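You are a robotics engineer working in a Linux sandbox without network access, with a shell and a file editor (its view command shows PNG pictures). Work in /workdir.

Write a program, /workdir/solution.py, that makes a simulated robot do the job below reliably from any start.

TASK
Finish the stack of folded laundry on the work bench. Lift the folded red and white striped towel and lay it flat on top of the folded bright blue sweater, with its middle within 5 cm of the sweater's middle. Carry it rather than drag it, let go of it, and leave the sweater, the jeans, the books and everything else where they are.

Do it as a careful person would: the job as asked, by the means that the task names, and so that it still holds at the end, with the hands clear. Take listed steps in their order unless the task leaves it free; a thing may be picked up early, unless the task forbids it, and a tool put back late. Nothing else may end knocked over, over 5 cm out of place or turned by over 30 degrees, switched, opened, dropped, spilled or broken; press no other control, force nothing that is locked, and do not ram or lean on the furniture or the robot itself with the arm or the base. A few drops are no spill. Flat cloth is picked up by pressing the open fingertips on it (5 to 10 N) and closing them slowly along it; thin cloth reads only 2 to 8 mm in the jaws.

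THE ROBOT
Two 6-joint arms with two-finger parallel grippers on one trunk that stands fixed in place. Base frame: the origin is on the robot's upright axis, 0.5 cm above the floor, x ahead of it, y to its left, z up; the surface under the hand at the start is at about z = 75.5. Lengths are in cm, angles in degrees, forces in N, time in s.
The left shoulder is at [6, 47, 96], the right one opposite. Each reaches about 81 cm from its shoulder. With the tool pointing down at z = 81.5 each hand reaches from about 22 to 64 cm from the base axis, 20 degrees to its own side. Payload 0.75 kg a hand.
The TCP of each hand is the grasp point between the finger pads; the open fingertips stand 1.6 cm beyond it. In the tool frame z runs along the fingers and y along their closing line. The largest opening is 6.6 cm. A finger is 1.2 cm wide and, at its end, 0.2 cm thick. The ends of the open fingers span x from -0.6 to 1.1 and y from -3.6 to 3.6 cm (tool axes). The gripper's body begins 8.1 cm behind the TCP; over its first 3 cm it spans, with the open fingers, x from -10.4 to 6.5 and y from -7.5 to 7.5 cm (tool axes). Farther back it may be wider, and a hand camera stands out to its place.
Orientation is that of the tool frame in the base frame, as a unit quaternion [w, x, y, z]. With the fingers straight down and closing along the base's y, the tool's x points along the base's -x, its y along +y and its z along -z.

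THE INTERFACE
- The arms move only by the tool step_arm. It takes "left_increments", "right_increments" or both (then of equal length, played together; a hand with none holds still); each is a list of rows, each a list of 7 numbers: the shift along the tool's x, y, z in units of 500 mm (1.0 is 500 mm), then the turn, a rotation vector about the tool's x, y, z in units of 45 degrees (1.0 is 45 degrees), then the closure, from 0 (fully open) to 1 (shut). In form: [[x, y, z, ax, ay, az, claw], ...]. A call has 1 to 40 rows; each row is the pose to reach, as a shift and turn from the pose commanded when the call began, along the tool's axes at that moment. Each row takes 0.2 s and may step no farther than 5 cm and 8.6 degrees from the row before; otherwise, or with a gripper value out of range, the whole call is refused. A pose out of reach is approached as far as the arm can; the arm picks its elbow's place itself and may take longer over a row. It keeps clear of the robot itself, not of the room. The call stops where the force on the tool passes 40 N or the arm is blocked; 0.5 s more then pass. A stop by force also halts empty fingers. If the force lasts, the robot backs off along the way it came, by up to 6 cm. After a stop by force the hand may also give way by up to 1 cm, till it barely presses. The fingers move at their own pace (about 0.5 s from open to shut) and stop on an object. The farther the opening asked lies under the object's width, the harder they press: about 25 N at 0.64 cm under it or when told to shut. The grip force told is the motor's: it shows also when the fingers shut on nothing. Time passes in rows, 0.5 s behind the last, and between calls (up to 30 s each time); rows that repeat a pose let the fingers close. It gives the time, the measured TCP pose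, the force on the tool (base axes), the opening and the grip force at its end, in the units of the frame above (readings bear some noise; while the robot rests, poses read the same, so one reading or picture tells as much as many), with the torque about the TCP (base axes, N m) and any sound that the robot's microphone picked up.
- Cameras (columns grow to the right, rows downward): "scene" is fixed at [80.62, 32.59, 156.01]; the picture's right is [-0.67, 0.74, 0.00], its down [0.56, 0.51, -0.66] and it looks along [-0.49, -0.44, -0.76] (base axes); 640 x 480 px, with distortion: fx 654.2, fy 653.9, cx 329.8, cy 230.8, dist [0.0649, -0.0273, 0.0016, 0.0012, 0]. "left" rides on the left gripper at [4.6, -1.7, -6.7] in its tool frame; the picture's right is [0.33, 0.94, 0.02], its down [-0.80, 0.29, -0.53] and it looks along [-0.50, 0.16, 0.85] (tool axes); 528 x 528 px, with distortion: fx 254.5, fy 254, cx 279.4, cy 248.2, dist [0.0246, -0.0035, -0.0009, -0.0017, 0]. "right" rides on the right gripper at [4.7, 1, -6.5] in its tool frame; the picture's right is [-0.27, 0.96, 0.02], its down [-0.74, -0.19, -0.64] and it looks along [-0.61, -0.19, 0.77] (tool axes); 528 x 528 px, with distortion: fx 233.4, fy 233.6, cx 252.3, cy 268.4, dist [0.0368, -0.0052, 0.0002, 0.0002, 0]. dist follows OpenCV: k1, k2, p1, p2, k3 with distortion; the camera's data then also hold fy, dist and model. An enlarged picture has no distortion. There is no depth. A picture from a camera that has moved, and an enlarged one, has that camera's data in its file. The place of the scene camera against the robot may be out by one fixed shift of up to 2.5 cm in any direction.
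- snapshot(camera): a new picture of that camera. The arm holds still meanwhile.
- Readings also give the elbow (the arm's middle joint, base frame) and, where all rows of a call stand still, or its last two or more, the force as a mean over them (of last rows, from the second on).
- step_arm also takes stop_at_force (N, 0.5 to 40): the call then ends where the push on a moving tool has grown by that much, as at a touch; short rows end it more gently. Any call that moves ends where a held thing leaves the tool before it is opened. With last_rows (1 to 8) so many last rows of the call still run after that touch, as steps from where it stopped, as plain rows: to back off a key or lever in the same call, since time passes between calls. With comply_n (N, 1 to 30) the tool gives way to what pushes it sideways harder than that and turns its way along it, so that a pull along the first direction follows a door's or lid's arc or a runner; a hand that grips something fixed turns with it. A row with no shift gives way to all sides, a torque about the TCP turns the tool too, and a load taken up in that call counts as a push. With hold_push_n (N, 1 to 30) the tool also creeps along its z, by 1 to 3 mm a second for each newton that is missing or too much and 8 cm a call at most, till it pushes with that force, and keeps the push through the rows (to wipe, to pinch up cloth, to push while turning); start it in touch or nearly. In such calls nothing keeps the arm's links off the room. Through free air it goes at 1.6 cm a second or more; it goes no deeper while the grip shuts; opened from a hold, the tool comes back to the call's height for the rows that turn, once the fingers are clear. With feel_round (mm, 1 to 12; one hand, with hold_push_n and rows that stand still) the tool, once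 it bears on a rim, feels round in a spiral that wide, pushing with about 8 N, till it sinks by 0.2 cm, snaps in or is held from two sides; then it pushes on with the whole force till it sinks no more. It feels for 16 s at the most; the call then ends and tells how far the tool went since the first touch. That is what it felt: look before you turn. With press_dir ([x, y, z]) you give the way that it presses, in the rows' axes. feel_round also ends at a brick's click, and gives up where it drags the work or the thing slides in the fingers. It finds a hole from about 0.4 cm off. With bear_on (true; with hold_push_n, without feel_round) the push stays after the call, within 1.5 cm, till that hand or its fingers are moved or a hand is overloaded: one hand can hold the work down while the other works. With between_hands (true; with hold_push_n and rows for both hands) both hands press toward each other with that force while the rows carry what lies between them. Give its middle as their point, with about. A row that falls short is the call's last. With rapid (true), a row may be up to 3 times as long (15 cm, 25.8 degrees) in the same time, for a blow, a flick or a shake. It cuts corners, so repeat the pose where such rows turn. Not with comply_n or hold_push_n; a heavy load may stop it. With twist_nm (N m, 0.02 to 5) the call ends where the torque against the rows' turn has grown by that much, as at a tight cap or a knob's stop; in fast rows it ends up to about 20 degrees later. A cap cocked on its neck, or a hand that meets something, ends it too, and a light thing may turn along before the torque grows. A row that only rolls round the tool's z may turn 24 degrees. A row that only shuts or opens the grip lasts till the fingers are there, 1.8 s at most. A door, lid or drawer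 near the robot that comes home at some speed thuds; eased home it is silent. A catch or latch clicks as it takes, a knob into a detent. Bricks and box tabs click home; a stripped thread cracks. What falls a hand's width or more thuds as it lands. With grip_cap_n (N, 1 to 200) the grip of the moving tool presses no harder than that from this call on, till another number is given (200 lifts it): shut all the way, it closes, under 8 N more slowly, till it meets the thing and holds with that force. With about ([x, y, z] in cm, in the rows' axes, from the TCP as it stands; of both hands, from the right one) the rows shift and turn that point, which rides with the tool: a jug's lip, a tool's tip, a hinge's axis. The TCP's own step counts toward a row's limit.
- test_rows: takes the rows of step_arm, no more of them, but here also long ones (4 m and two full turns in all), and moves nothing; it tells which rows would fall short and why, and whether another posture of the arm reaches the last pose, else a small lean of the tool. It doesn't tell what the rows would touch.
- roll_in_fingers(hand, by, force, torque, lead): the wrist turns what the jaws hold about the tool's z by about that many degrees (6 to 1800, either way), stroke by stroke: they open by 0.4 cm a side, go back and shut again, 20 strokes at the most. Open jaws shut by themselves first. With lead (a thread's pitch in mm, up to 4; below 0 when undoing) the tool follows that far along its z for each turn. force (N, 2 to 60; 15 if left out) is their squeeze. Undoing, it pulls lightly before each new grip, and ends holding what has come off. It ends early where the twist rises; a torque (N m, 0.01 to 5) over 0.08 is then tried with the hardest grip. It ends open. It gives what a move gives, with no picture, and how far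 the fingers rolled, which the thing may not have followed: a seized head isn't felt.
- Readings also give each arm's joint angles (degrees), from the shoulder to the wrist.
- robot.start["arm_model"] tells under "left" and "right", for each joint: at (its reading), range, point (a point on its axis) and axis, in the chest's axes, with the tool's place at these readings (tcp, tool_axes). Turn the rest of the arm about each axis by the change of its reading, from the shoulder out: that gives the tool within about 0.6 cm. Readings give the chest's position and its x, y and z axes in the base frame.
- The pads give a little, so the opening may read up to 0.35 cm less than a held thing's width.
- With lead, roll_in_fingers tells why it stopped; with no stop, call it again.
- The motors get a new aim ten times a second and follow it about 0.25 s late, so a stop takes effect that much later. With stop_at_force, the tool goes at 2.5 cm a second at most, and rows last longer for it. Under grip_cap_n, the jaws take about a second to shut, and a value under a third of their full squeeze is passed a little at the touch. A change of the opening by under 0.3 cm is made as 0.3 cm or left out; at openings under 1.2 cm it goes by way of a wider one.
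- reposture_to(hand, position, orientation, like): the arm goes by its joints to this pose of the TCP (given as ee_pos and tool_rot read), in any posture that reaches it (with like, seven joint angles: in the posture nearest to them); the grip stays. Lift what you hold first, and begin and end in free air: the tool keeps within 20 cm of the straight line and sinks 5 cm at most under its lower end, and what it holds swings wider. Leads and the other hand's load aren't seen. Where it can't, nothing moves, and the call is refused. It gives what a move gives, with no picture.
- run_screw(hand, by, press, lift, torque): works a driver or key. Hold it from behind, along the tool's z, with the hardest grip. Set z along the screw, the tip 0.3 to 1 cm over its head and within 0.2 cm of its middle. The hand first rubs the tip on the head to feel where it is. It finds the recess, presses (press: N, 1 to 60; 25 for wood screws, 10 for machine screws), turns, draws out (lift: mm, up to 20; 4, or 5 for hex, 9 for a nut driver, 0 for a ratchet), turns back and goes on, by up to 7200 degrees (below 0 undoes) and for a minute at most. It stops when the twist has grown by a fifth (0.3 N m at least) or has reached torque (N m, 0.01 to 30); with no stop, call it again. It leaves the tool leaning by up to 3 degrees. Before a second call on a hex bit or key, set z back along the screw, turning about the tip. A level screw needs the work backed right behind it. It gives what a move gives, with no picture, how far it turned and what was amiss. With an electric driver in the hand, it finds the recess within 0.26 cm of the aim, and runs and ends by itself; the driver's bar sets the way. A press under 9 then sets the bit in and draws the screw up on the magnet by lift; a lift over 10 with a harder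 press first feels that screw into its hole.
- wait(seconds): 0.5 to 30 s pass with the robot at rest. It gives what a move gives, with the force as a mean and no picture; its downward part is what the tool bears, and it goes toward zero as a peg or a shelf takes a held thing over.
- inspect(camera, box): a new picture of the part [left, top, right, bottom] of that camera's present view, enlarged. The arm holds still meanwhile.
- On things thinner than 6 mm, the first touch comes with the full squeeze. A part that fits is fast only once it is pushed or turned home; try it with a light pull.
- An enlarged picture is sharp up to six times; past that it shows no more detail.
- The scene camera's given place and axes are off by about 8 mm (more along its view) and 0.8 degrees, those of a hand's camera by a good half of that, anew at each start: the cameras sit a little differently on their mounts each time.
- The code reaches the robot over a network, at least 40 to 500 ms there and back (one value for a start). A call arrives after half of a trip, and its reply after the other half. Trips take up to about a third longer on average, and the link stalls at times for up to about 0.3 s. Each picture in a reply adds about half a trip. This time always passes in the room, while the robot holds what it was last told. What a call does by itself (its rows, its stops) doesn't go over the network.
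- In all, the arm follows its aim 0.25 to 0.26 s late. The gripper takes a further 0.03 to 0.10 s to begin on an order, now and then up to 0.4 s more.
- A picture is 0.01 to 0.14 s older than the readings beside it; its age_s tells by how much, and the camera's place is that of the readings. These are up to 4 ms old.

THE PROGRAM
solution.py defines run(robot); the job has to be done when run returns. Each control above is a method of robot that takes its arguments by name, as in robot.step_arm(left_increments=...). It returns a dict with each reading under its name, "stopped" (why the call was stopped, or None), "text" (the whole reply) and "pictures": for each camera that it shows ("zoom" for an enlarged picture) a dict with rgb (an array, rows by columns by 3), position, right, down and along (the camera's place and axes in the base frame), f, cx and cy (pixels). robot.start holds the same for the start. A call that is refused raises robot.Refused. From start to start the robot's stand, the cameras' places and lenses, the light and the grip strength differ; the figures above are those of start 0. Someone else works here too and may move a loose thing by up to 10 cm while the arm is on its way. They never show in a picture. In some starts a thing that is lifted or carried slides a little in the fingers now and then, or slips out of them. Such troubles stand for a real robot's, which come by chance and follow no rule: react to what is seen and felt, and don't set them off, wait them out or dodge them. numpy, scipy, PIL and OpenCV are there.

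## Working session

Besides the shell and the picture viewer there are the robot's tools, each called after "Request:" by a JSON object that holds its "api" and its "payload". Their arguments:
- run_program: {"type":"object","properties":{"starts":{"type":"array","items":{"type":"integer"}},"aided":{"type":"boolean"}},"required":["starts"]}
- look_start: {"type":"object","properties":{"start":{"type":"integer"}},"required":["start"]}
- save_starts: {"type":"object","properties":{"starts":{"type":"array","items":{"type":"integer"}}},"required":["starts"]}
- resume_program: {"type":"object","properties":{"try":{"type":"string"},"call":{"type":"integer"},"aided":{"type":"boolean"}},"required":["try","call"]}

Start 0 reads:
t: 0.0
left_ee_pos: [34.02, 9.78, 99.18]
left_tool_rot: [-0.004, 0.001, 1.0, 0.006]
left_ft_force: [-0.6, 0.2, -0.1]
left_wrist_torque: [0.01, -0.04, -0.01]
left_width: 6.6
left_gripper_force: 0.0
left_joint angles: [53.0, 22.5, 0.0, 71.9, 0.0, 86.6, 52.9]
left_elbow: [16.2, 33.41, 121.38]
right_ee_pos: [36.35, -20.8, 103.53]
right_tool_rot: [-0.004, 0.001, 1.0, -0.005]
right_ft_force: [0.1, 0.2, -0.1]
right_wrist_torque: [0.01, 0.05, 0.03]
right_width: 6.6
right_gripper_force: 0.1
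right_joint angles: [40.9, 8.7, 0.0, 83.7, -0.1, 88.4, 40.9]
right_elbow: [13.92, -40.22, 124.8]
chest position: [-0.02, -0.01, 96.01]
chest axes: [[1.0, -0.0003, 0.0], [0.0003, 1.0, 0.0], [0.0, 0.0, 1.0]]
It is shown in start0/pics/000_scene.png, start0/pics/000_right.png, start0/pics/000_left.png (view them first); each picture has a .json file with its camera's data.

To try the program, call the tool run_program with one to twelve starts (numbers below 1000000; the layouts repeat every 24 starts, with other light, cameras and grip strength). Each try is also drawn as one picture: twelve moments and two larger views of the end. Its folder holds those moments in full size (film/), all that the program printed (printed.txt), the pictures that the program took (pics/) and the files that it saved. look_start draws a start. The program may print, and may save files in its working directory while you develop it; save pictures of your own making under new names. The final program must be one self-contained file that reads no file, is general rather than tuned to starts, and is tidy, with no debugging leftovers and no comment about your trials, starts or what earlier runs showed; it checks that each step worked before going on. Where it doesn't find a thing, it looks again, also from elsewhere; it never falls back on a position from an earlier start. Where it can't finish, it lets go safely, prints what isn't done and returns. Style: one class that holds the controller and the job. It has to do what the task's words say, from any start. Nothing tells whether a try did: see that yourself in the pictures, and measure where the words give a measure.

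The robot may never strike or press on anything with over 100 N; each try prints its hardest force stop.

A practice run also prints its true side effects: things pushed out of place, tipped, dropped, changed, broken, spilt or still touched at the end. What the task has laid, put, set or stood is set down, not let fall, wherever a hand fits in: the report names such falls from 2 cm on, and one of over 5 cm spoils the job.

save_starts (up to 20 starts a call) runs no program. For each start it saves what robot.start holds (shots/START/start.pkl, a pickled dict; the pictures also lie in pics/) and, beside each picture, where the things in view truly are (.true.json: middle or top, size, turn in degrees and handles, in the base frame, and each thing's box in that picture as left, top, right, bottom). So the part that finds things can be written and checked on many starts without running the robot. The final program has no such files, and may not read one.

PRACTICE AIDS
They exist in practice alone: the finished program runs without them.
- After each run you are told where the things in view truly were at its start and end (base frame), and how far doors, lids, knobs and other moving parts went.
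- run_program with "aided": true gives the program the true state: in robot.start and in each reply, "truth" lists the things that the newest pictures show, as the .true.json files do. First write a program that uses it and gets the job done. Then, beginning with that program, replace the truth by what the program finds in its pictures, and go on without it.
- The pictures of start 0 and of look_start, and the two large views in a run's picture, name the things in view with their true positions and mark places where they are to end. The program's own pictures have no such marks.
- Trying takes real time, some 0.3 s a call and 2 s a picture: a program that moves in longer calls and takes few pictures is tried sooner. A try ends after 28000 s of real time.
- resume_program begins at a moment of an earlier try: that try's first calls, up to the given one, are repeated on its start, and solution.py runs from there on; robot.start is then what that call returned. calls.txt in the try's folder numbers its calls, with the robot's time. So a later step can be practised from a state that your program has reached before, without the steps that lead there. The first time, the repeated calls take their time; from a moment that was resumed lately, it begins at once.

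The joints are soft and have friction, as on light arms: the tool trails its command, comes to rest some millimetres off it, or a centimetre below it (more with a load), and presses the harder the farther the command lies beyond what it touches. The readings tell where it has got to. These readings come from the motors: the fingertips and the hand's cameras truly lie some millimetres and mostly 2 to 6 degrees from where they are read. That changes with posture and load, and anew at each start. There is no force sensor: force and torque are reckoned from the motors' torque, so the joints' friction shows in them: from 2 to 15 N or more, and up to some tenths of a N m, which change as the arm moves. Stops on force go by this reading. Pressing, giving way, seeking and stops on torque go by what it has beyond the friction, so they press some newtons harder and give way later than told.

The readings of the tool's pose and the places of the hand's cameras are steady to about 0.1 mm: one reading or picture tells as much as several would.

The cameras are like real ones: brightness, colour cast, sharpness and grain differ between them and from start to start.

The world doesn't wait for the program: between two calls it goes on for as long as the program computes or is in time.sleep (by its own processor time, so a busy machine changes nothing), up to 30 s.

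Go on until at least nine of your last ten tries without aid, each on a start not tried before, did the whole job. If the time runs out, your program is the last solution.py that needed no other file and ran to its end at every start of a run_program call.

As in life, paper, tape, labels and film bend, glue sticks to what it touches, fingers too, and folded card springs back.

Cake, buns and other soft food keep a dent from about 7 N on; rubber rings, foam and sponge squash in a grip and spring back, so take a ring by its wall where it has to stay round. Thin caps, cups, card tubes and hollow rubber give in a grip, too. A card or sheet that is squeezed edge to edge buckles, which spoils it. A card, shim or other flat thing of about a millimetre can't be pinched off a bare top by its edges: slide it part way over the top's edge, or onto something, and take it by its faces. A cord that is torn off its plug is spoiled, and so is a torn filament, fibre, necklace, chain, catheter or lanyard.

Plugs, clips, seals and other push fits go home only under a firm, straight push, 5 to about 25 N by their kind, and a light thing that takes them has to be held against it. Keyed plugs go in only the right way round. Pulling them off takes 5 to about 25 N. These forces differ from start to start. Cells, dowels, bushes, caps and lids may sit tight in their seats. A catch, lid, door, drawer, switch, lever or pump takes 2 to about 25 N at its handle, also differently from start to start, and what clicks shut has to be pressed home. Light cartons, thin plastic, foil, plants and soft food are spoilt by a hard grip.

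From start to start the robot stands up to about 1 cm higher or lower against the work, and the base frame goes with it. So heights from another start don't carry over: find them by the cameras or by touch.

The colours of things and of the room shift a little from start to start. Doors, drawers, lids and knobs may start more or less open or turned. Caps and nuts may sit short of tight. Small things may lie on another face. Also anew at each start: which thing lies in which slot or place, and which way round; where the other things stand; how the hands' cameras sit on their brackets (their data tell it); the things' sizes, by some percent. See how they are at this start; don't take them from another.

View /workdir/start0/pics/000_scene.png

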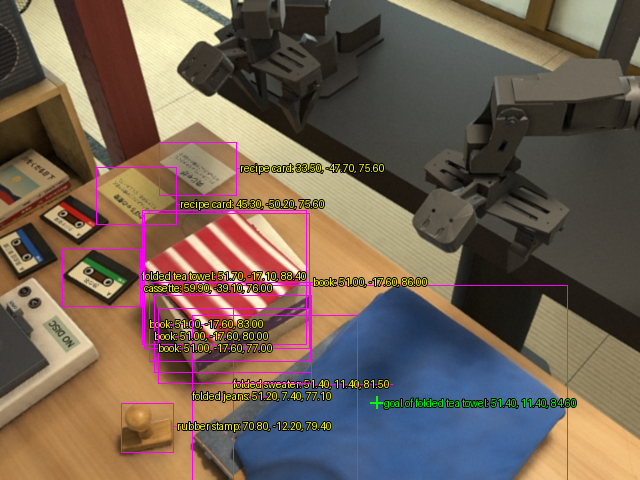

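View /workdir/start0/pics/000_right.png

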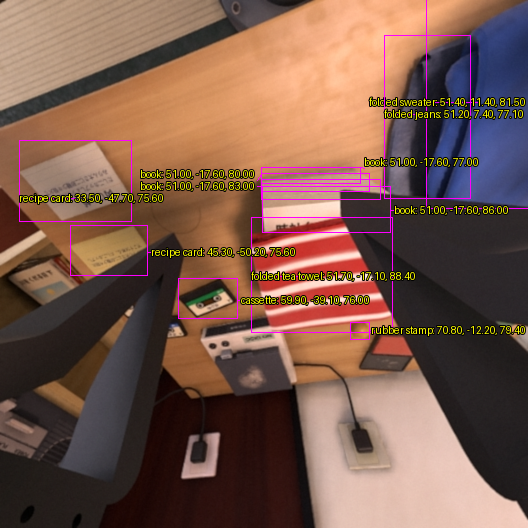

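View /workdir/start0/pics/000_left.png

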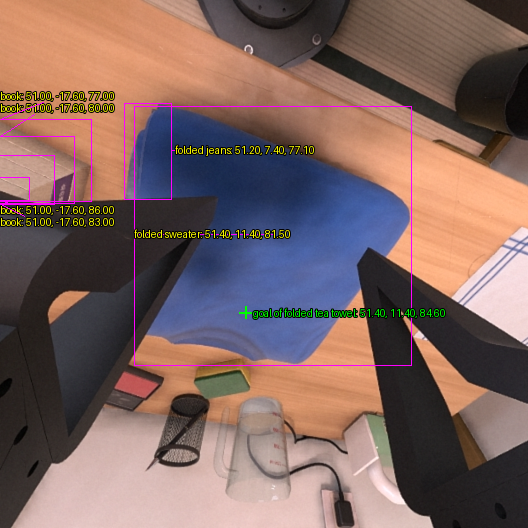

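```bash
cd /workdir; find . -type f | head -50; for f in start0/pics/*.json; do echo $f; cat $f; echo; done; nproc; free -g; python -V
```

```text
./start0/pics/000_scene.png
./start0/pics/000_left.json
./start0/pics/000_left.png
./start0/pics/000_scene.json
./start0/pics/000_right.png
./start0/pics/000_right.json
start0/pics/000_left.json
{"position": [29.51, 8.06, 105.97], "right": [-0.3317, 0.9433, -0.0042], "down": [0.8035, 0.2848, 0.5227], "along": [0.4944, 0.17, -0.8525], "f": 254.5, "cx": 279.4, "cy": 248.2, "fy": 254.0, "dist": [0.0246, -0.0035, -0.0009, -0.0017, 0], "model": "radial", "age_s": 0.028}
start0/pics/000_right.json
{"position": [31.83, -19.68, 110.16], "right": [0.2706, 0.962, -0.0367], "down": [0.7479, -0.186, 0.6372], "along": [0.6061, -0.1999, -0.7699], "f": 233.4, "cx": 252.3, "cy": 268.4, "fy": 233.6, "dist": [0.0368, -0.0052, 0.0002, 0.0002, 0], "model": "radial", "age_s": 0.029}
start0/pics/000_scene.json
{"position": [80.62, 32.59, 156.01], "right": [-0.6699, 0.7424, 0.0], "down": [0.5608, 0.506, -0.6553], "along": [-0.4865, -0.439, -0.7554], "f": 654.2, "cx": 329.8, "cy": 230.8, "fy": 653.9, "dist": [0.0649, -0.0273, 0.0016, 0.0012, 0], "model": "radial", "age_s": 0.074}
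2
               total        used        free      shared  buff/cache   available
Mem:               3           0           3           0           0           3
Swap:              0           0           0
Python 3.13.15
```

Request:
{"api": "save_starts", "payload": {"starts": [0,1,2,3,4,5,6,7,8,9,10,11,12,13,14,15,16,17,18,19]}}

```text
shots/0: start.pkl, pics/000_scene.true.json, pics/000_right.true.json, pics/000_left.true.json
shots/1: start.pkl, pics/000_scene.true.json, pics/000_right.true.json, pics/000_left.true.json
shots/2: start.pkl, pics/000_scene.true.json, pics/000_right.true.json, pics/000_left.true.json
shots/3: start.pkl, pics/000_scene.true.json, pics/000_right.true.json, pics/000_left.true.json
shots/4: start.pkl, pics/000_scene.true.json, pics/000_right.true.json, pics/000_left.true.json
shots/5: start.pkl, pics/000_scene.true.json, pics/000_right.true.json, pics/000_left.true.json
shots/6: start.pkl, pics/000_scene.true.json, pics/000_right.true.json, pics/000_left.true.json
shots/7: start.pkl, pics/000_scene.true.json, pics/000_right.true.json, pics/000_left.true.json
shots/8: start.pkl, pics/000_scene.true.json, pics/000_right.true.json, pics/000_left.true.json
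shots/9: start.pkl, pics/000_scene.true.json, pics/000_right.true.json, pics/000_left.true.json
shots/10: start.pkl, pics/000_scene.true.json, pics/000_right.true.json, pics/000_left.true.json
shots/11: start.pkl, pics/000_scene.true.json, pics/000_right.true.json, pics/000_left.true.json
shots/12: start.pkl, pics/000_scene.true.json, pics/000_right.true.json, pics/000_left.true.json
shots/13: start.pkl, pics/000_scene.true.json, pics/000_right.true.json, pics/000_left.true.json
shots/14: start.pkl, pics/000_scene.true.json, pics/000_right.true.json, pics/000_left.true.json
shots/15: start.pkl, pics/000_scene.true.json, pics/000_right.true.json, pics/000_left.true.json
shots/16: start.pkl, pics/000_scene.true.json, pics/000_right.true.json, pics/000_left.true.json
shots/17: start.pkl, pics/000_scene.true.json, pics/000_right.true.json, pics/000_left.true.json
shots/18: start.pkl, pics/000_scene.true.json, pics/000_right.true.json, pics/000_left.true.json
shots/19: start.pkl, pics/000_scene.true.json, pics/000_right.true.json, pics/000_left.true.json
```

```bash
cd /workdir; ls shots/0 shots/0/pics; cat shots/0/pics/000_scene.true.json; echo; python -c "
import pickle
d=pickle.load(open('shots/0/start.pkl','rb'))
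for k,v in d.items():
    if k=='pictures':
        for c,p in v.items(): print(c,{a:(b if a!='rgb' else b.shape) for a,b in p.items()})
    else: print(k,repr(v))
"
```

```text
shots/0:
pics
start.pkl

shots/0/pics:
000_left.json
000_left.png
000_left.true.json
000_right.json
000_right.png
000_right.true.json
000_scene.json
000_scene.png
000_scene.true.json
{"time_s": 0.0, "things": [{"name": "folded tea towel", "centre": [51.7, -17.1, 88.4], "size": [16.0, 16.6, 1.7], "yaw": -6.0, "tilt": 0, "foot_top_z": [87.5, 89.2], "box": [142, 210, 306, 344]}, {"name": "folded sweater", "centre": [51.4, 11.4, 81.5], "size": [29.1, 36.1, 5.7], "yaw": -92.0, "tilt": 0, "foot_top_z": [78.4, 84.5], "box": [233, 285, 567, 483]}, {"name": "book", "centre": [51.0, -17.6, 86.0], "size": [18.2, 12.8, 3.0], "yaw": 168.0, "tilt": 0, "foot_top_z": [84.5, 87.5], "box": [144, 213, 309, 348]}, {"name": "book", "centre": [51.0, -17.6, 83.0], "size": [18.2, 12.8, 3.0], "yaw": -12.0, "tilt": 0, "foot_top_z": [81.5, 84.5], "box": [149, 282, 310, 361]}, {"name": "folded jeans", "centre": [51.2, 7.4, 77.1], "size": [28.1, 34.1, 3.1], "yaw": -92.0, "tilt": 0, "foot_top_z": [75.4, 78.8], "box": [192, 315, 357, 481]}, {"name": "book", "centre": [51.0, -17.6, 80.0], "size": [18.2, 12.8, 3.0], "yaw": 168.0, "tilt": 0, "foot_top_z": [78.5, 81.5], "box": [154, 295, 311, 372]}, {"name": "book", "centre": [51.0, -17.6, 77.0], "size": [18.2, 12.8, 3.0], "yaw": -12.0, "tilt": 0, "foot_top_z": [75.5, 78.5], "box": [158, 308, 311, 383]}, {"name": "recipe card", "centre": [33.5, -47.7, 75.6], "size": [12.7, 7.6, 0.2], "yaw": -90.0, "tilt": 0, "foot_top_z": [75.5, 75.7], "box": [159, 142, 236, 195]}, {"name": "cassette", "centre": [59.9, -39.1, 76.0], "size": [10.0, 6.4, 0.9], "yaw": -80.0, "tilt": 0, "foot_top_z":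 [75.5, 76.4], "box": [62, 249, 140, 306]}, {"name": "recipe card", "centre": [45.3, -50.2, 75.6], "size": [12.7, 7.6, 0.2], "yaw": -90.0, "tilt": 0, "foot_top_z": [75.5, 75.7], "box": [96, 167, 176, 224]}, {"name": "rubber stamp", "centre": [70.8, -12.2, 79.4], "size": [6.2, 3.2, 7.8], "yaw": -36.0, "tilt": 0, "foot_top_z": [75.5, 83.3], "handles": [[70.8, -12.2, 81.6]], "box": [121, 403, 173, 452]}]}
stopped None
text 't: 0.0\nleft_ee_pos: [34.02, 9.78, 99.18]\nleft_tool_rot: [-0.004, 0.001, 1.0, 0.006]\nleft_ft_force: [-0.6, 0.2, -0.1]\nleft_wrist_torque: [0.01, -0.04, -0.01]\nleft_width: 6.6\nleft_gripper_force: 0.0\nleft_joint angles: [53.0, 22.5, 0.0, 71.9, 0.0, 86.6, 52.9]\nleft_elbow: [16.2, 33.41, 121.38]\nright_ee_pos: [36.35, -20.8, 103.53]\nright_tool_rot: [-0.004, 0.001, 1.0, -0.005]\nright_ft_force: [0.1, 0.2, -0.1]\nright_wrist_torque: [0.01, 0.05, 0.03]\nright_width: 6.6\nright_gripper_force: 0.1\nright_joint angles: [40.9, 8.7, 0.0, 83.7, -0.1, 88.4, 40.9]\nright_elbow: [13.92, -40.22, 124.8]\nchest position: [-0.02, -0.01, 96.01]\nchest axes: [[1.0, -0.0003, 0.0], [0.0003, 1.0, 0.0], [0.0, 0.0, 1.0]]'
t 0.0
left_ee_pos [34.02, 9.78, 99.18]
left_tool_rot [-0.004, 0.001, 1.0, 0.006]
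left_ft_force [-0.6, 0.2, -0.1]
left_wrist_torque [0.01, -0.04, -0.01]
left_width 6.6
left_gripper_force 0.0
left_joint angles [53.0, 22.5, 0.0, 71.9, 0.0, 86.6, 52.9]
left_elbow [16.2, 33.41, 121.38]
right_ee_pos [36.35, -20.8, 103.53]
right_tool_rot [-0.004, 0.001, 1.0, -0.005]
right_ft_force [0.1, 0.2, -0.1]
right_wrist_torque [0.01, 0.05, 0.03]
right_width 6.6
right_gripper_force 0.1
right_joint angles [40.9, 8.7, 0.0, 83.7, -0.1, 88.4, 40.9]
right_elbow [13.92, -40.22, 124.8]
chest position [-0.02, -0.01, 96.01]
chest axes [[1.0, -0.0003, 0.0], [0.0003, 1.0, 0.0], [0.0, 0.0, 1.0]]
scene {'position': array([ 80.62,  32.59, 156.01]), 'right': array([-0.6699,  0.7424,  0.    ]), 'down': array([ 0.5608,  0.506 , -0.6553]), 'along': array([-0.4865, -0.439 , -0.7554]), 'f': 654.2, 'cx': 329.8, 'cy': 230.8, 'fy': 653.9, 'dist': array([ 0.0649, -0.0273,  0.0016,  0.0012,  0.    ]), 'model': 'radial', 'age_s': 0.074, 'rgb': (480, 640, 3)}
right {'position': array([ 31.83, -19.68, 110.16]), 'right': array([ 0.2706,  0.962 , -0.0367]), 'down': array([ 0.7479, -0.186 ,  0.6372]), 'along': array([ 0.6061, -0.1999, -0.7699]), 'f': 233.4, 'cx': 252.3, 'cy': 268.4, 'fy': 233.6, 'dist': array([ 0.0368, -0.0052,  0.0002,  0.0002,  0.    ]), 'model': 'radial', 'age_s': 0.029, 'rgb': (528, 528, 3)}
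left {'position': array([ 29.51,   8.06, 105.97]), 'right': array([-0.3317,  0.9433, -0.0042]), 'down': array([0.8035, 0.2848, 0.5227]), 'along': array([ 0.4944,  0.17  , -0.8525]), 'f': 254.5, 'cx': 279.4, 'cy': 248.2, 'fy': 254.0, 'dist': array([ 0.0246, -0.0035, -0.0009, -0.0017,  0.    ]), 'model': 'radial', 'age_s': 0.028, 'rgb': (528, 528, 3)}
arm_model {'left': {'at': [53.03, 22.48, 0.0, 71.88, 0.0, 86.57, 52.94], 'range': [[-175.0, 175.0], [-104.0, 70.0], [0.0, 0.0], [2.0, 178.0], [-175.0, 175.0], [-105.0, 126.0], [-175.0, 175.0]], 'point': [[6.0, 47.0, -4.8], [6.0, 47.0, 0.0], [6.0, 47.0, 0.0], [16.21, 33.44, 25.44], [28.2, 17.51, 23.93], [34.2, 9.54, 23.17], [34.09, 9.67, 12.69]], 'axis': [[0.0, 0.0, -1.0], [0.799, 0.6014, 0.0], [0.0, 0.0, 0.0], [0.799, 0.6014, 0.0], [-0.5996, 0.7967, 0.0759], [0.799, 0.6014, 0.0001], [0.0096, -0.0129, 0.9999]], 'slides': [False, False, False, False, False, False, False], 'tcp': [34.01, 9.8, 3.19], 'tool_axes': [[-1.0, 0.0008, 0.0088], [0.0009, 0.9999, 0.0129], [-0.0088, 0.0129, -0.9999]]}, 'right': {'at': [40.85, 8.67, 0.0, 83.73, -0.05, 88.39, 40.88], 'range': [[-175.0, 175.0], [-104.0, 70.0], [0.0, 0.0], [2.0, 178.0], [-175.0, 175.0], [-105.0, 126.0], [-175.0, 175.0]], 'point': [[6.0, -47.0, -4.81], [6.0, -47.0, 0.0], [6.0, -47.0, 0.0], [13.87, -40.19, 28.76], [28.99, -27.12, 27.92], [36.55, -20.59, 27.5], [36.44, -20.69, 17.03]], 'axis': [[0.0, 0.0, 1.0], [-0.6541, 0.7564, 0.0], [0.0, 0.0, 0.0], [-0.6541, 0.7564, 0.0], [0.7557, 0.6535, -0.042], [-0.6541, 0.7564, -0.0009], [-0.0099, -0.0097, -0.9999]], 'slides': [False, False, False, False, False, False, False], 'tcp': [36.36, -20.78, 7.53], 'tool_axes': [[-1.0, 0.0012, 0.0091], [0.0011, 1.0, -0.0097], [-0.0091, -0.0097, -0.9999]]}}
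```

```bash
cd /workdir; mkdir -p dev; cat > dev/mont.py <<'E'
import pickle,sys,numpy as np,cv2
def mont(ims,nc,out,scale=1):
    h,w=ims[0].shape[:2]
    nr=(len(ims)+nc-1)//nc
    M=np.zeros((nr*h,nc*w,3),np.uint8)
    for i,im in enumerate(ims): M[i//nc*h:(i//nc+1)*h,i%nc*w:(i%nc+1)*w]=im
    if scale!=1: M=cv2.resize(M,None,fx=scale,fy=scale,interpolation=cv2.INTER_AREA)
    cv2.imwrite(out,M[...,::-1])
if __name__=='__main__':
    for n,r in enumerate([range(0,9),range(9,18)]):
        ims=[]
        for s in r:
            im=pickle.load(open(f'shots/{s}/start.pkl','rb'))['pictures']['scene']['rgb'].copy()
            cv2.putText(im,str(s),(10,30),0,1,(255,255,0),2); ims.append(im)
        mont(ims,3,f'dev/m{n}.png',0.8)
E
python dev/mont.py
```

```text
(no output)
```

View /workdir/dev/m0.png

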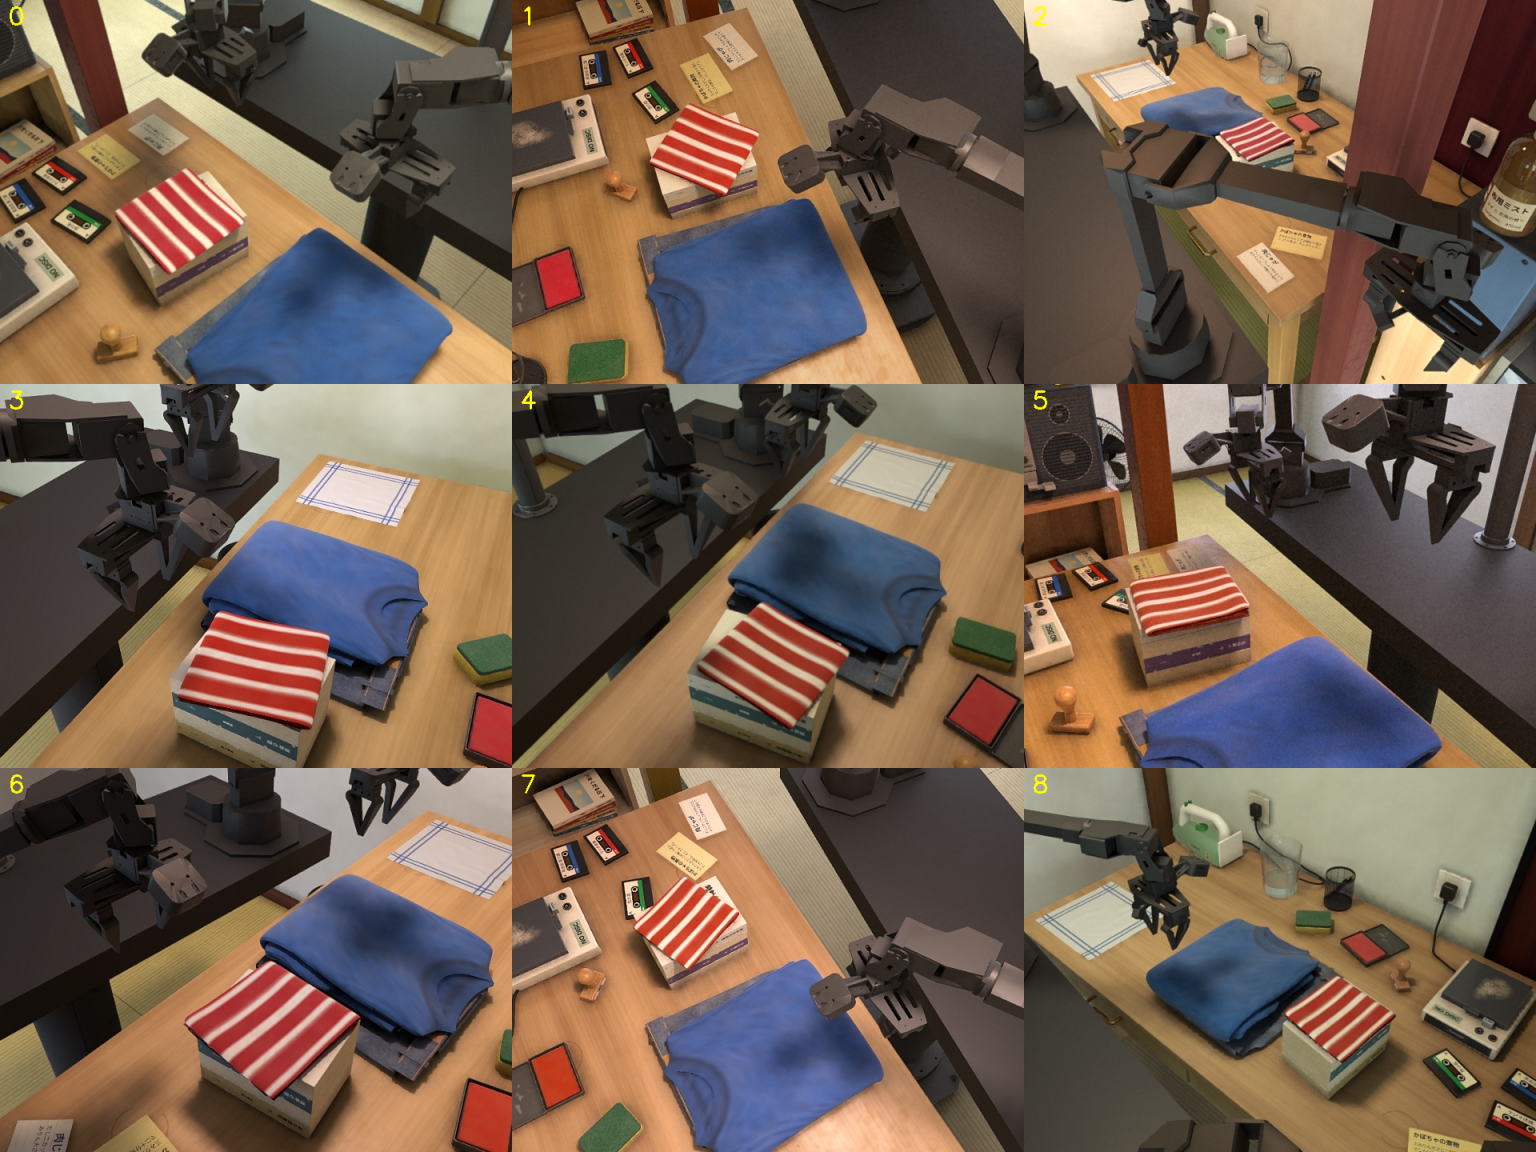

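View /workdir/dev/m1.png

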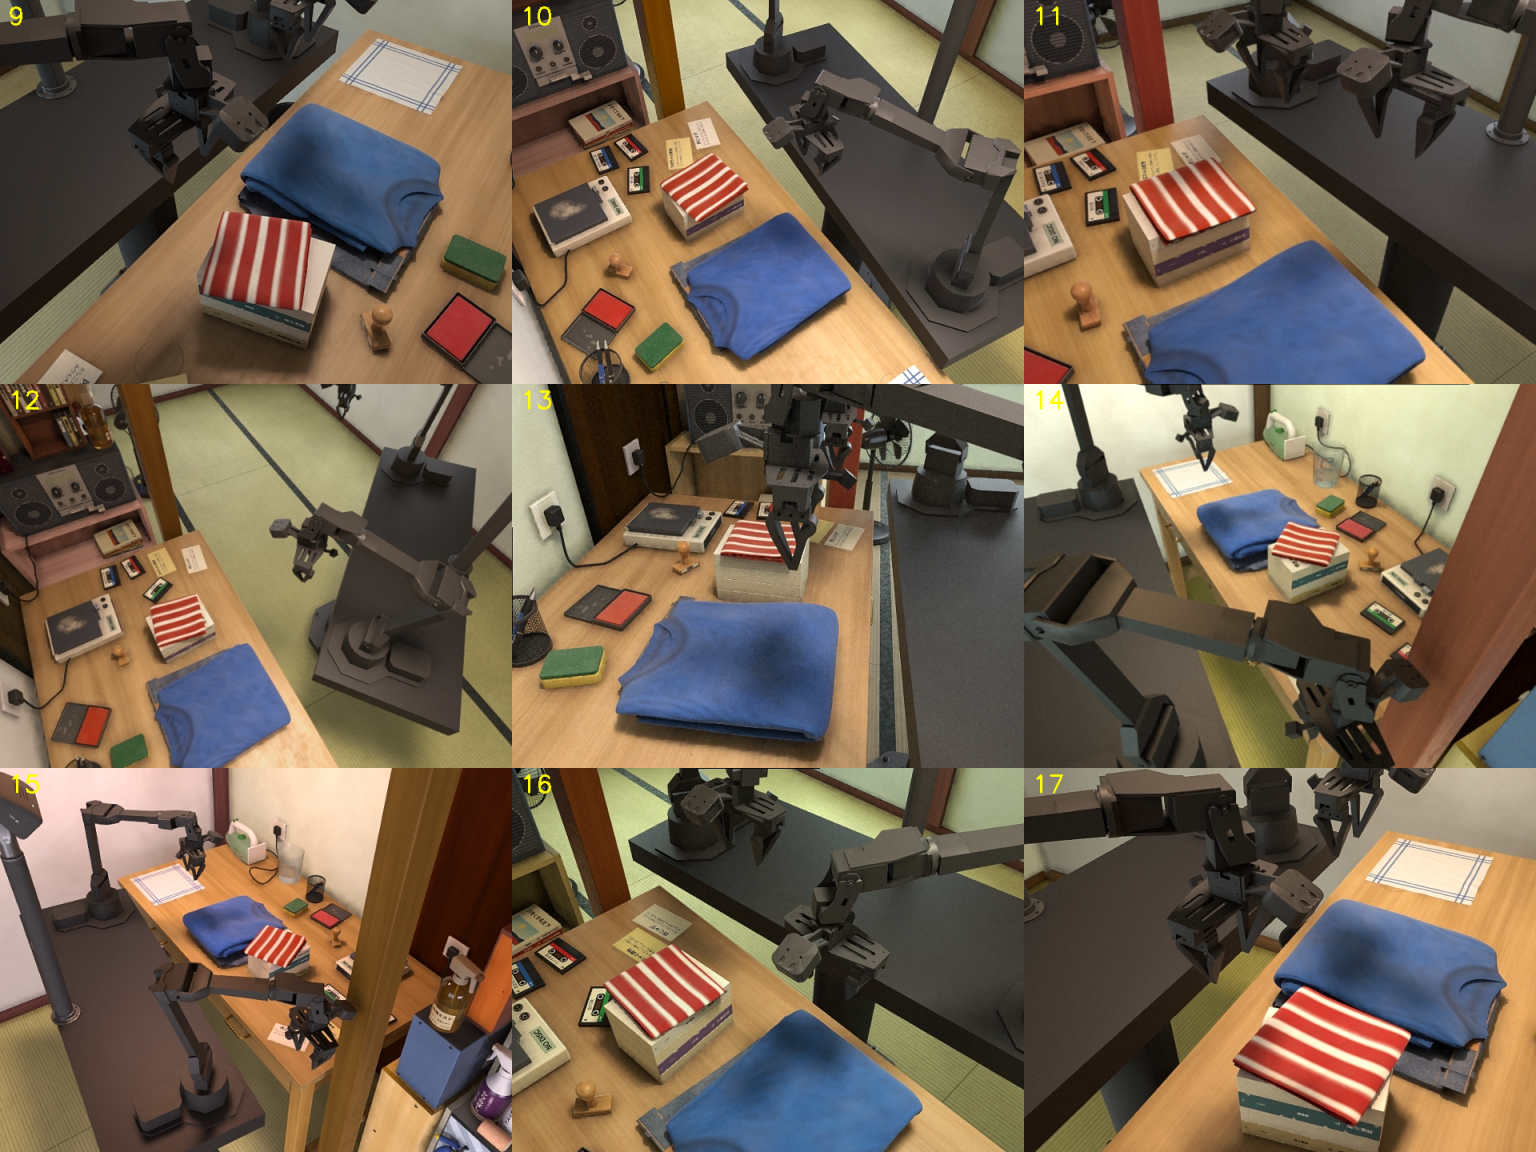

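```bash
cd /workdir; cat > dev/tr.py <<'E'
import json,pickle,sys,os
def truth(s):
    T={}
    for c in ['scene','left','right']:
        for t in json.load(open(f'/workdir/shots/{s}/pics/000_{c}.true.json'))['things']:
            T[(t['name'],tuple(t['centre']))]=t
    return list(T.values())
if __name__=='__main__':
  for s in sorted(map(int,os.listdir('shots'))):
    if len(sys.argv)>1 and s<int(sys.argv[1]): continue
    T=truth(s); d=pickle.load(open(f'shots/{s}/start.pkl','rb'))
    print(s,d['left_ee_pos'],d['right_ee_pos'],d['pictures']['scene']['position'])
    bs=sorted([t for t in T if t['name']=='book'],key=lambda t:-t['centre'][2])
    for t in [t for t in T if t['name'].startswith('folded')]+bs[:1]:
        print('   ',t['name'],t['centre'],t['size'],t['yaw'],t['foot_top_z'])
    print('    ',len(bs),[t['name'] for t in T if not t['name'].startswith('folded') and t['name']!='book'])
E
python dev/tr.py
```

```text
0 [34.02, 9.78, 99.18] [36.35, -20.8, 103.53] [ 80.62  32.59 156.01]
    folded tea towel [51.7, -17.1, 88.4] [16.0, 16.6, 1.7] -6.0 [87.5, 89.2]
    folded sweater [51.4, 11.4, 81.5] [29.1, 36.1, 5.7] -92.0 [78.4, 84.5]
    folded jeans [51.2, 7.4, 77.1] [28.1, 34.1, 3.1] -92.0 [75.4, 78.8]
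    book [51.0, -17.6, 86.0] [18.2, 12.8, 3.0] 168.0 [84.5, 87.5]
     4 ['recipe card', 'cassette', 'recipe card', 'rubber stamp']
1 [31.58, 16.09, 104.34] [27.23, -76.48, 98.98] [ 54.72  42.83 174.57]
    folded tea towel [49.6, -8.6, 88.1] [15.5, 16.1, 1.7] 47.0 [87.3, 89.0]
    folded sweater [49.6, 18.5, 81.3] [29.1, 36.1, 5.7] -88.0 [78.2, 84.3]
    folded jeans [49.8, 14.5, 76.9] [28.1, 34.1, 3.1] -88.0 [75.2, 78.6]
    book [50.7, -8.5, 85.8] [18.2, 12.8, 3.0] -178.0 [84.3, 87.3]
     4 ['bandage roll', 'crease spray bottle', 'eject key', 'sanitiser spray bottle', 'recipe card', 'radio cassette player', 'anti-static spray can']
2 [37.26, 19.12, 102.4] [27.97, -75.5, 105.52] [ -2.52 -86.83 154.8 ]
    folded tea towel [50.9, -7.0, 88.2] [15.3, 15.8, 1.6] -89.0 [87.4, 88.9]
    folded sweater [50.5, 21.1, 81.3] [29.1, 36.1, 5.7] -89.0 [78.3, 84.4]
    folded jeans [50.6, 17.1, 76.9] [28.1, 34.1, 3.1] -89.0 [75.2, 78.6]
    book [50.2, -7.2, 85.9] [18.2, 12.8, 3.0] 171.0 [84.4, 87.4]
     4 ['fabric mist bottle', 'spray trigger', 'spray head', 'spray head', 'crease spray bottle', 'bandage roll', 'spray head', 'spray trigger', 'sanitiser spray bottle']
3 [26.03, 12.9, 108.3] [33.27, -12.13, 100.6] [ 64.79 -49.44 140.1 ]
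    folded tea towel [46.1, -8.0, 89.7] [16.4, 17.0, 1.5] -78.0 [88.9, 90.5]
    folded sweater [45.4, 18.6, 82.9] [29.1, 36.1, 5.7] -89.0 [79.9, 85.9]
    folded jeans [45.4, 14.6, 78.5] [28.1, 34.1, 3.1] -89.0 [76.8, 80.2]
    book [45.7, -8.4, 87.4] [18.2, 12.8, 3.0] -179.0 [85.9, 88.9]
     4 ['recipe card', 'cassette', 'recipe card', 'right bench drawer', 'disc player play key', 'disc player skip key', 'disc player open catch']
4 [31.95, 15.37, 102.21] [31.73, -15.66, 103.71] [ 63.79 -49.05 143.  ]
    folded tea towel [44.3, -12.3, 89.1] [15.3, 15.9, 1.6] -96.0 [88.3, 89.9]
    folded sweater [42.8, 15.8, 82.3] [29.1, 36.1, 5.7] -90.0 [79.3, 85.3]
    folded jeans [42.8, 11.8, 77.9] [28.1, 34.1, 3.1] -90.0 [76.2, 79.6]
    book [42.9, -12.3, 86.8] [18.2, 12.8, 3.0] 9.0 [85.3, 88.3]
     4 ['cassette', 'recipe card', 'recipe card', 'disc player play key', 'sponge', 'disc player skip key', 'disc player open catch']
5 [34.21, 30.45, 113.1] [34.6, -7.34, 100.51] [ 72.68  72.47 137.58]
    folded tea towel [50.3, -1.4, 89.7] [16.5, 17.1, 1.6] -97.0 [88.9, 90.5]
    folded sweater [48.5, 26.0, 82.8] [29.1, 36.1, 5.7] -86.0 [79.8, 85.9]
    folded jeans [48.7, 22.0, 78.4] [28.1, 34.1, 3.1] -86.0 [76.7, 80.1]
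    book [50.2, -2.9, 87.4] [18.2, 12.8, 3.0] 174.0 [85.9, 88.9]
     4 ['cassette', 'recipe card', 'right bench drawer', 'recipe card']
6 [41.42, 40.77, 102.35] [35.39, 0.1, 99.51] [ 83.19 -25.17 143.26]
    folded tea towel [50.9, 8.1, 88.9] [17.1, 17.7, 1.7] 2.0 [88.1, 89.7]
    folded sweater [48.5, 37.8, 82.0] [29.1, 36.1, 5.7] -85.0 [79.0, 85.1]
    folded jeans [48.9, 33.8, 77.6] [28.1, 34.1, 3.1] -85.0 [75.9, 79.3]
    book [51.2, 9.1, 86.6] [18.2, 12.8, 3.0] -167.0 [85.1, 88.1]
     4 ['recipe card', 'recipe card', 'cassette', 'right bench drawer', 'cassette', 'sponge', 'disc player play key', 'disc player skip key']
7 [33.92, 10.23, 100.58] [28.2, -75.38, 107.88] [ 61.67  27.36 176.27]
    folded tea towel [54.7, -22.9, 89.6] [14.9, 15.5, 1.6] 119.0 [88.8, 90.5]
    folded sweater [50.8, 5.9, 82.8] [29.1, 36.1, 5.7] -84.0 [79.8, 85.8]
    folded jeans [51.2, 2.0, 78.4] [28.1, 34.1, 3.1] -84.0 [76.7, 80.1]
    book [53.9, -23.3, 87.3] [18.2, 12.8, 3.0] -173.0 [85.8, 88.8]
     4 ['recipe card', 'left bench drawer']
8 [33.31, 11.98, 100.57] [23.48, -67.26, 107.64] [ -6.79 -59.91 166.72]
    folded tea towel [50.5, -20.0, 89.7] [15.9, 16.5, 1.7] -90.0 [88.8, 90.5]
    folded sweater [49.5, 9.0, 82.8] [29.1, 36.1, 5.7] -84.0 [79.7, 85.8]
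    folded jeans [49.9, 5.0, 78.3] [28.1, 34.1, 3.1] -84.0 [76.7, 80.0]
    book [50.5, -20.0, 87.3] [18.2, 12.8, 3.0] -180.0 [85.8, 88.8]
     4 ['recipe card', 'left bench drawer', 'recipe card']
9 [31.71, 15.88, 106.01] [33.05, -12.69, 102.49] [ 68.36 -42.54 148.24]
    folded tea towel [44.4, -11.5, 88.0] [15.1, 15.7, 1.7] -154.0 [87.2, 88.9]
    folded sweater [44.4, 18.5, 81.2] [29.1, 36.1, 5.7] -87.0 [78.1, 84.2]
    folded jeans [44.6, 14.5, 76.8] [28.1, 34.1, 3.1] -87.0 [75.1, 78.5]
    book [45.4, -10.6, 85.7] [18.2, 12.8, 3.0] -164.0 [84.2, 87.2]
     4 ['recipe card', 'cassette', 'rubber stamp', 'recipe card', 'disc player play key']
10 [30.28, 18.43, 111.85] [30.29, -73.95, 106.78] [ 72.94  78.05 193.26]
    folded tea towel [47.9, -4.3, 88.4] [17.0, 17.6, 1.6] -75.0 [87.6, 89.2]
    folded sweater [45.1, 24.3, 81.6] [29.1, 36.1, 5.7] -83.0 [78.5, 84.6]
    folded jeans [45.6, 20.4, 77.1] [28.1, 34.1, 3.1] -83.0 [75.5, 78.8]
    book [48.4, -5.4, 86.1] [18.2, 12.8, 3.0] -171.0 [84.6, 87.6]
     2 ['fabric mist bottle', 'spray trigger', 'spray head', 'boxed cassette', 'crease spray bottle', 'bandage roll', 'boxed cassette', 'spray head', 'spray trigger', 'sanitiser spray bottle', 'eject key']
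11 [28.14, 7.29, 107.01] [32.01, -15.18, 106.05] [ 78.39  43.62 145.23]
    folded tea towel [46.4, -19.7, 87.8] [16.9, 17.5, 1.6] 173.0 [87.0, 88.6]
    folded sweater [50.8, 8.5, 81.0] [29.1, 36.1, 5.7] -96.0 [78.0, 84.0]
    folded jeans [50.4, 4.5, 76.6] [28.1, 34.1, 3.1] -96.0 [74.9, 78.3]
    book [47.1, -20.7, 85.5] [18.2, 12.8, 3.0] 173.0 [84.0, 87.0]
     4 ['recipe card', 'recipe card']
12 [29.33, 44.46, 112.53] [39.57, -46.96, 103.62] [ 25.69  99.36 190.17]
    folded tea towel [63.3, 62.2, 88.9] [15.2, 15.7, 1.6] -49.0 [88.1, 89.7]
    folded sweater [41.5, 80.1, 82.1] [29.1, 36.1, 5.7] -40.0 [79.0, 85.1]
     0 []
13 [35.26, 22.62, 107.89] [33.06, -12.7, 104.88] [ 29.52  69.02 134.49]
    folded tea towel [46.5, -10.2, 88.6] [14.8, 15.3, 1.5] -92.0 [87.9, 89.4]
    folded sweater [47.2, 16.7, 81.8] [29.1, 36.1, 5.7] -92.0 [78.8, 84.9]
    folded jeans [47.1, 12.7, 77.4] [28.1, 34.1, 3.1] -92.0 [75.7, 79.1]
    book [46.5, -10.2, 86.4] [18.2, 12.8, 3.0] -2.0 [84.9, 87.9]
     4 ['recipe card', 'cassette', 'recipe card', 'right bench drawer', 'rubber stamp']
14 [34.8, 23.18, 104.14] [27.67, -62.34, 102.42] [ 12.2  -80.98 155.05]
    folded tea towel [54.2, -5.7, 89.5] [15.1, 15.7, 1.7] -134.0 [88.6, 90.3]
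    folded sweater [51.6, 19.9, 82.6] [29.1, 36.1, 5.7] -84.0 [79.5, 85.6]
    folded jeans [52.0, 15.9, 78.2] [28.1, 34.1, 3.1] -84.0 [76.5, 79.9]
    book [54.3, -7.0, 87.1] [18.2, 12.8, 3.0] -174.0 [85.6, 88.6]
     4 ['recipe card', 'eject key']
15 [34.46, 23.82, 106.93] [27.56, -62.79, 105.85] [ -21.89 -125.09  207.45]
    folded tea towel [51.7, -7.1, 89.5] [17.1, 17.8, 1.8] 123.0 [88.6, 90.4]
    folded sweater [49.9, 19.2, 82.6] [29.1, 36.1, 5.7] -84.0 [79.6, 85.6]
    folded jeans [50.4, 15.2, 78.2] [28.1, 34.1, 3.1] -84.0 [76.5, 79.9]
    book [52.9, -7.7, 87.1] [18.2, 12.8, 3.0] 8.0 [85.6, 88.6]
     3 ['fabric mist bottle', 'spray head', 'spray trigger', 'recipe card', 'spray trigger']
16 [37.66, 18.29, 100.48] [27.86, -8.17, 107.84] [ 81.84  43.57 155.86]
    folded tea towel [48.8, -8.9, 89.6] [15.7, 16.3, 1.7] -7.0 [88.7, 90.4]
    folded sweater [51.1, 21.0, 82.7] [29.1, 36.1, 5.7] -96.0 [79.7, 85.7]
    folded jeans [50.7, 17.0, 78.3] [28.1, 34.1, 3.1] -96.0 [76.6, 80.0]
    book [48.9, -7.9, 87.2] [18.2, 12.8, 3.0] 180.0 [85.7, 88.7]
     4 ['recipe card', 'recipe card', 'cassette', 'rubber stamp']
17 [36.39, 20.58, 103.31] [34.45, -8.23, 98.94] [ 66.12 -47.14 138.62]
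    folded tea towel [46.5, -6.5, 88.1] [16.9, 17.5, 1.6] -94.0 [87.3, 88.9]
    folded sweater [46.8, 21.3, 81.3] [29.1, 36.1, 5.7] -89.0 [78.3, 84.3]
    folded jeans [46.9, 17.2, 76.9] [28.1, 34.1, 3.1] -89.0 [75.2, 78.6]
    book [46.3, -7.2, 85.8] [18.2, 12.8, 3.0] -168.0 [84.3, 87.3]
     4 ['recipe card', 'cassette', 'recipe card', 'rubber stamp', 'disc player play key']
18 [26.81, 11.11, 108.27] [26.37, -76.53, 98.51] [ 78.36  51.53 157.13]
    folded tea towel [48.8, -9.0, 89.3] [16.8, 17.5, 1.7] 13.0 [88.5, 90.2]
    folded sweater [48.3, 17.2, 82.4] [29.1, 36.1, 5.7] -88.0 [79.4, 85.5]
    folded jeans [48.4, 13.2, 78.0] [28.1, 34.1, 3.1] -88.0 [76.3, 79.7]
    book [49.1, -9.8, 87.0] [18.2, 12.8, 3.0] -178.0 [85.5, 88.5]
     4 ['bandage roll', 'crease spray bottle', 'eject key', 'sanitiser spray bottle', 'metal button', 'radio cassette player', 'recipe card']
19 [31.77, 15.81, 106.96] [32.91, -13.01, 100.03] [ 78.23  61.89 133.62]
    folded tea towel [43.1, -8.2, 89.1] [15.4, 16.0, 1.5] -91.0 [88.4, 89.9]
    folded sweater [44.7, 19.0, 82.3] [29.1, 36.1, 5.7] -90.0 [79.3, 85.4]
    folded jeans [44.7, 15.0, 77.9] [28.1, 34.1, 3.1] -90.0 [76.2, 79.6]
    book [43.6, -9.4, 86.9] [18.2, 12.8, 3.0] -173.0 [85.4, 88.4]
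     4 ['cassette', 'rubber stamp', 'recipe card', 'recipe card', 'disc player play key', 'disc player skip key', 'disc player open catch', 'cassette']
```

Request:
{"api": "save_starts", "payload": {"starts": [20,21,22,23,24,25,26,27,28,29,30,31,32,33,34,35,36,37,38,39]}}

```text
shots/20: start.pkl, pics/000_scene.true.json, pics/000_right.true.json, pics/000_left.true.json
shots/21: start.pkl, pics/000_scene.true.json, pics/000_right.true.json, pics/000_left.true.json
shots/22: start.pkl, pics/000_scene.true.json, pics/000_right.true.json, pics/000_left.true.json
shots/23: start.pkl, pics/000_scene.true.json, pics/000_right.true.json, pics/000_left.true.json
shots/24: start.pkl, pics/000_scene.true.json, pics/000_right.true.json, pics/000_left.true.json
shots/25: start.pkl, pics/000_scene.true.json, pics/000_right.true.json, pics/000_left.true.json
shots/26: start.pkl, pics/000_scene.true.json, pics/000_right.true.json, pics/000_left.true.json
shots/27: start.pkl, pics/000_scene.true.json, pics/000_right.true.json, pics/000_left.true.json
shots/28: start.pkl, pics/000_scene.true.json, pics/000_right.true.json, pics/000_left.true.json
shots/29: start.pkl, pics/000_scene.true.json, pics/000_right.true.json, pics/000_left.true.json
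shots/30: start.pkl, pics/000_scene.true.json, pics/000_right.true.json, pics/000_left.true.json
shots/31: start.pkl, pics/000_scene.true.json, pics/000_right.true.json, pics/000_left.true.json
shots/32: start.pkl, pics/000_scene.true.json, pics/000_right.true.json, pics/000_left.true.json
shots/33: start.pkl, pics/000_scene.true.json, pics/000_right.true.json, pics/000_left.true.json
shots/34: start.pkl, pics/000_scene.true.json, pics/000_right.true.json, pics/000_left.true.json
shots/35: start.pkl, pics/000_scene.true.json, pics/000_right.true.json, pics/000_left.true.json
shots/36: start.pkl, pics/000_scene.true.json, pics/000_right.true.json, pics/000_left.true.json
shots/37: start.pkl, pics/000_scene.true.json, pics/000_right.true.json, pics/000_left.true.json
shots/38: start.pkl, pics/000_scene.true.json, pics/000_right.true.json, pics/000_left.true.json
shots/39: start.pkl, pics/000_scene.true.json, pics/000_right.true.json, pics/000_left.true.json
```

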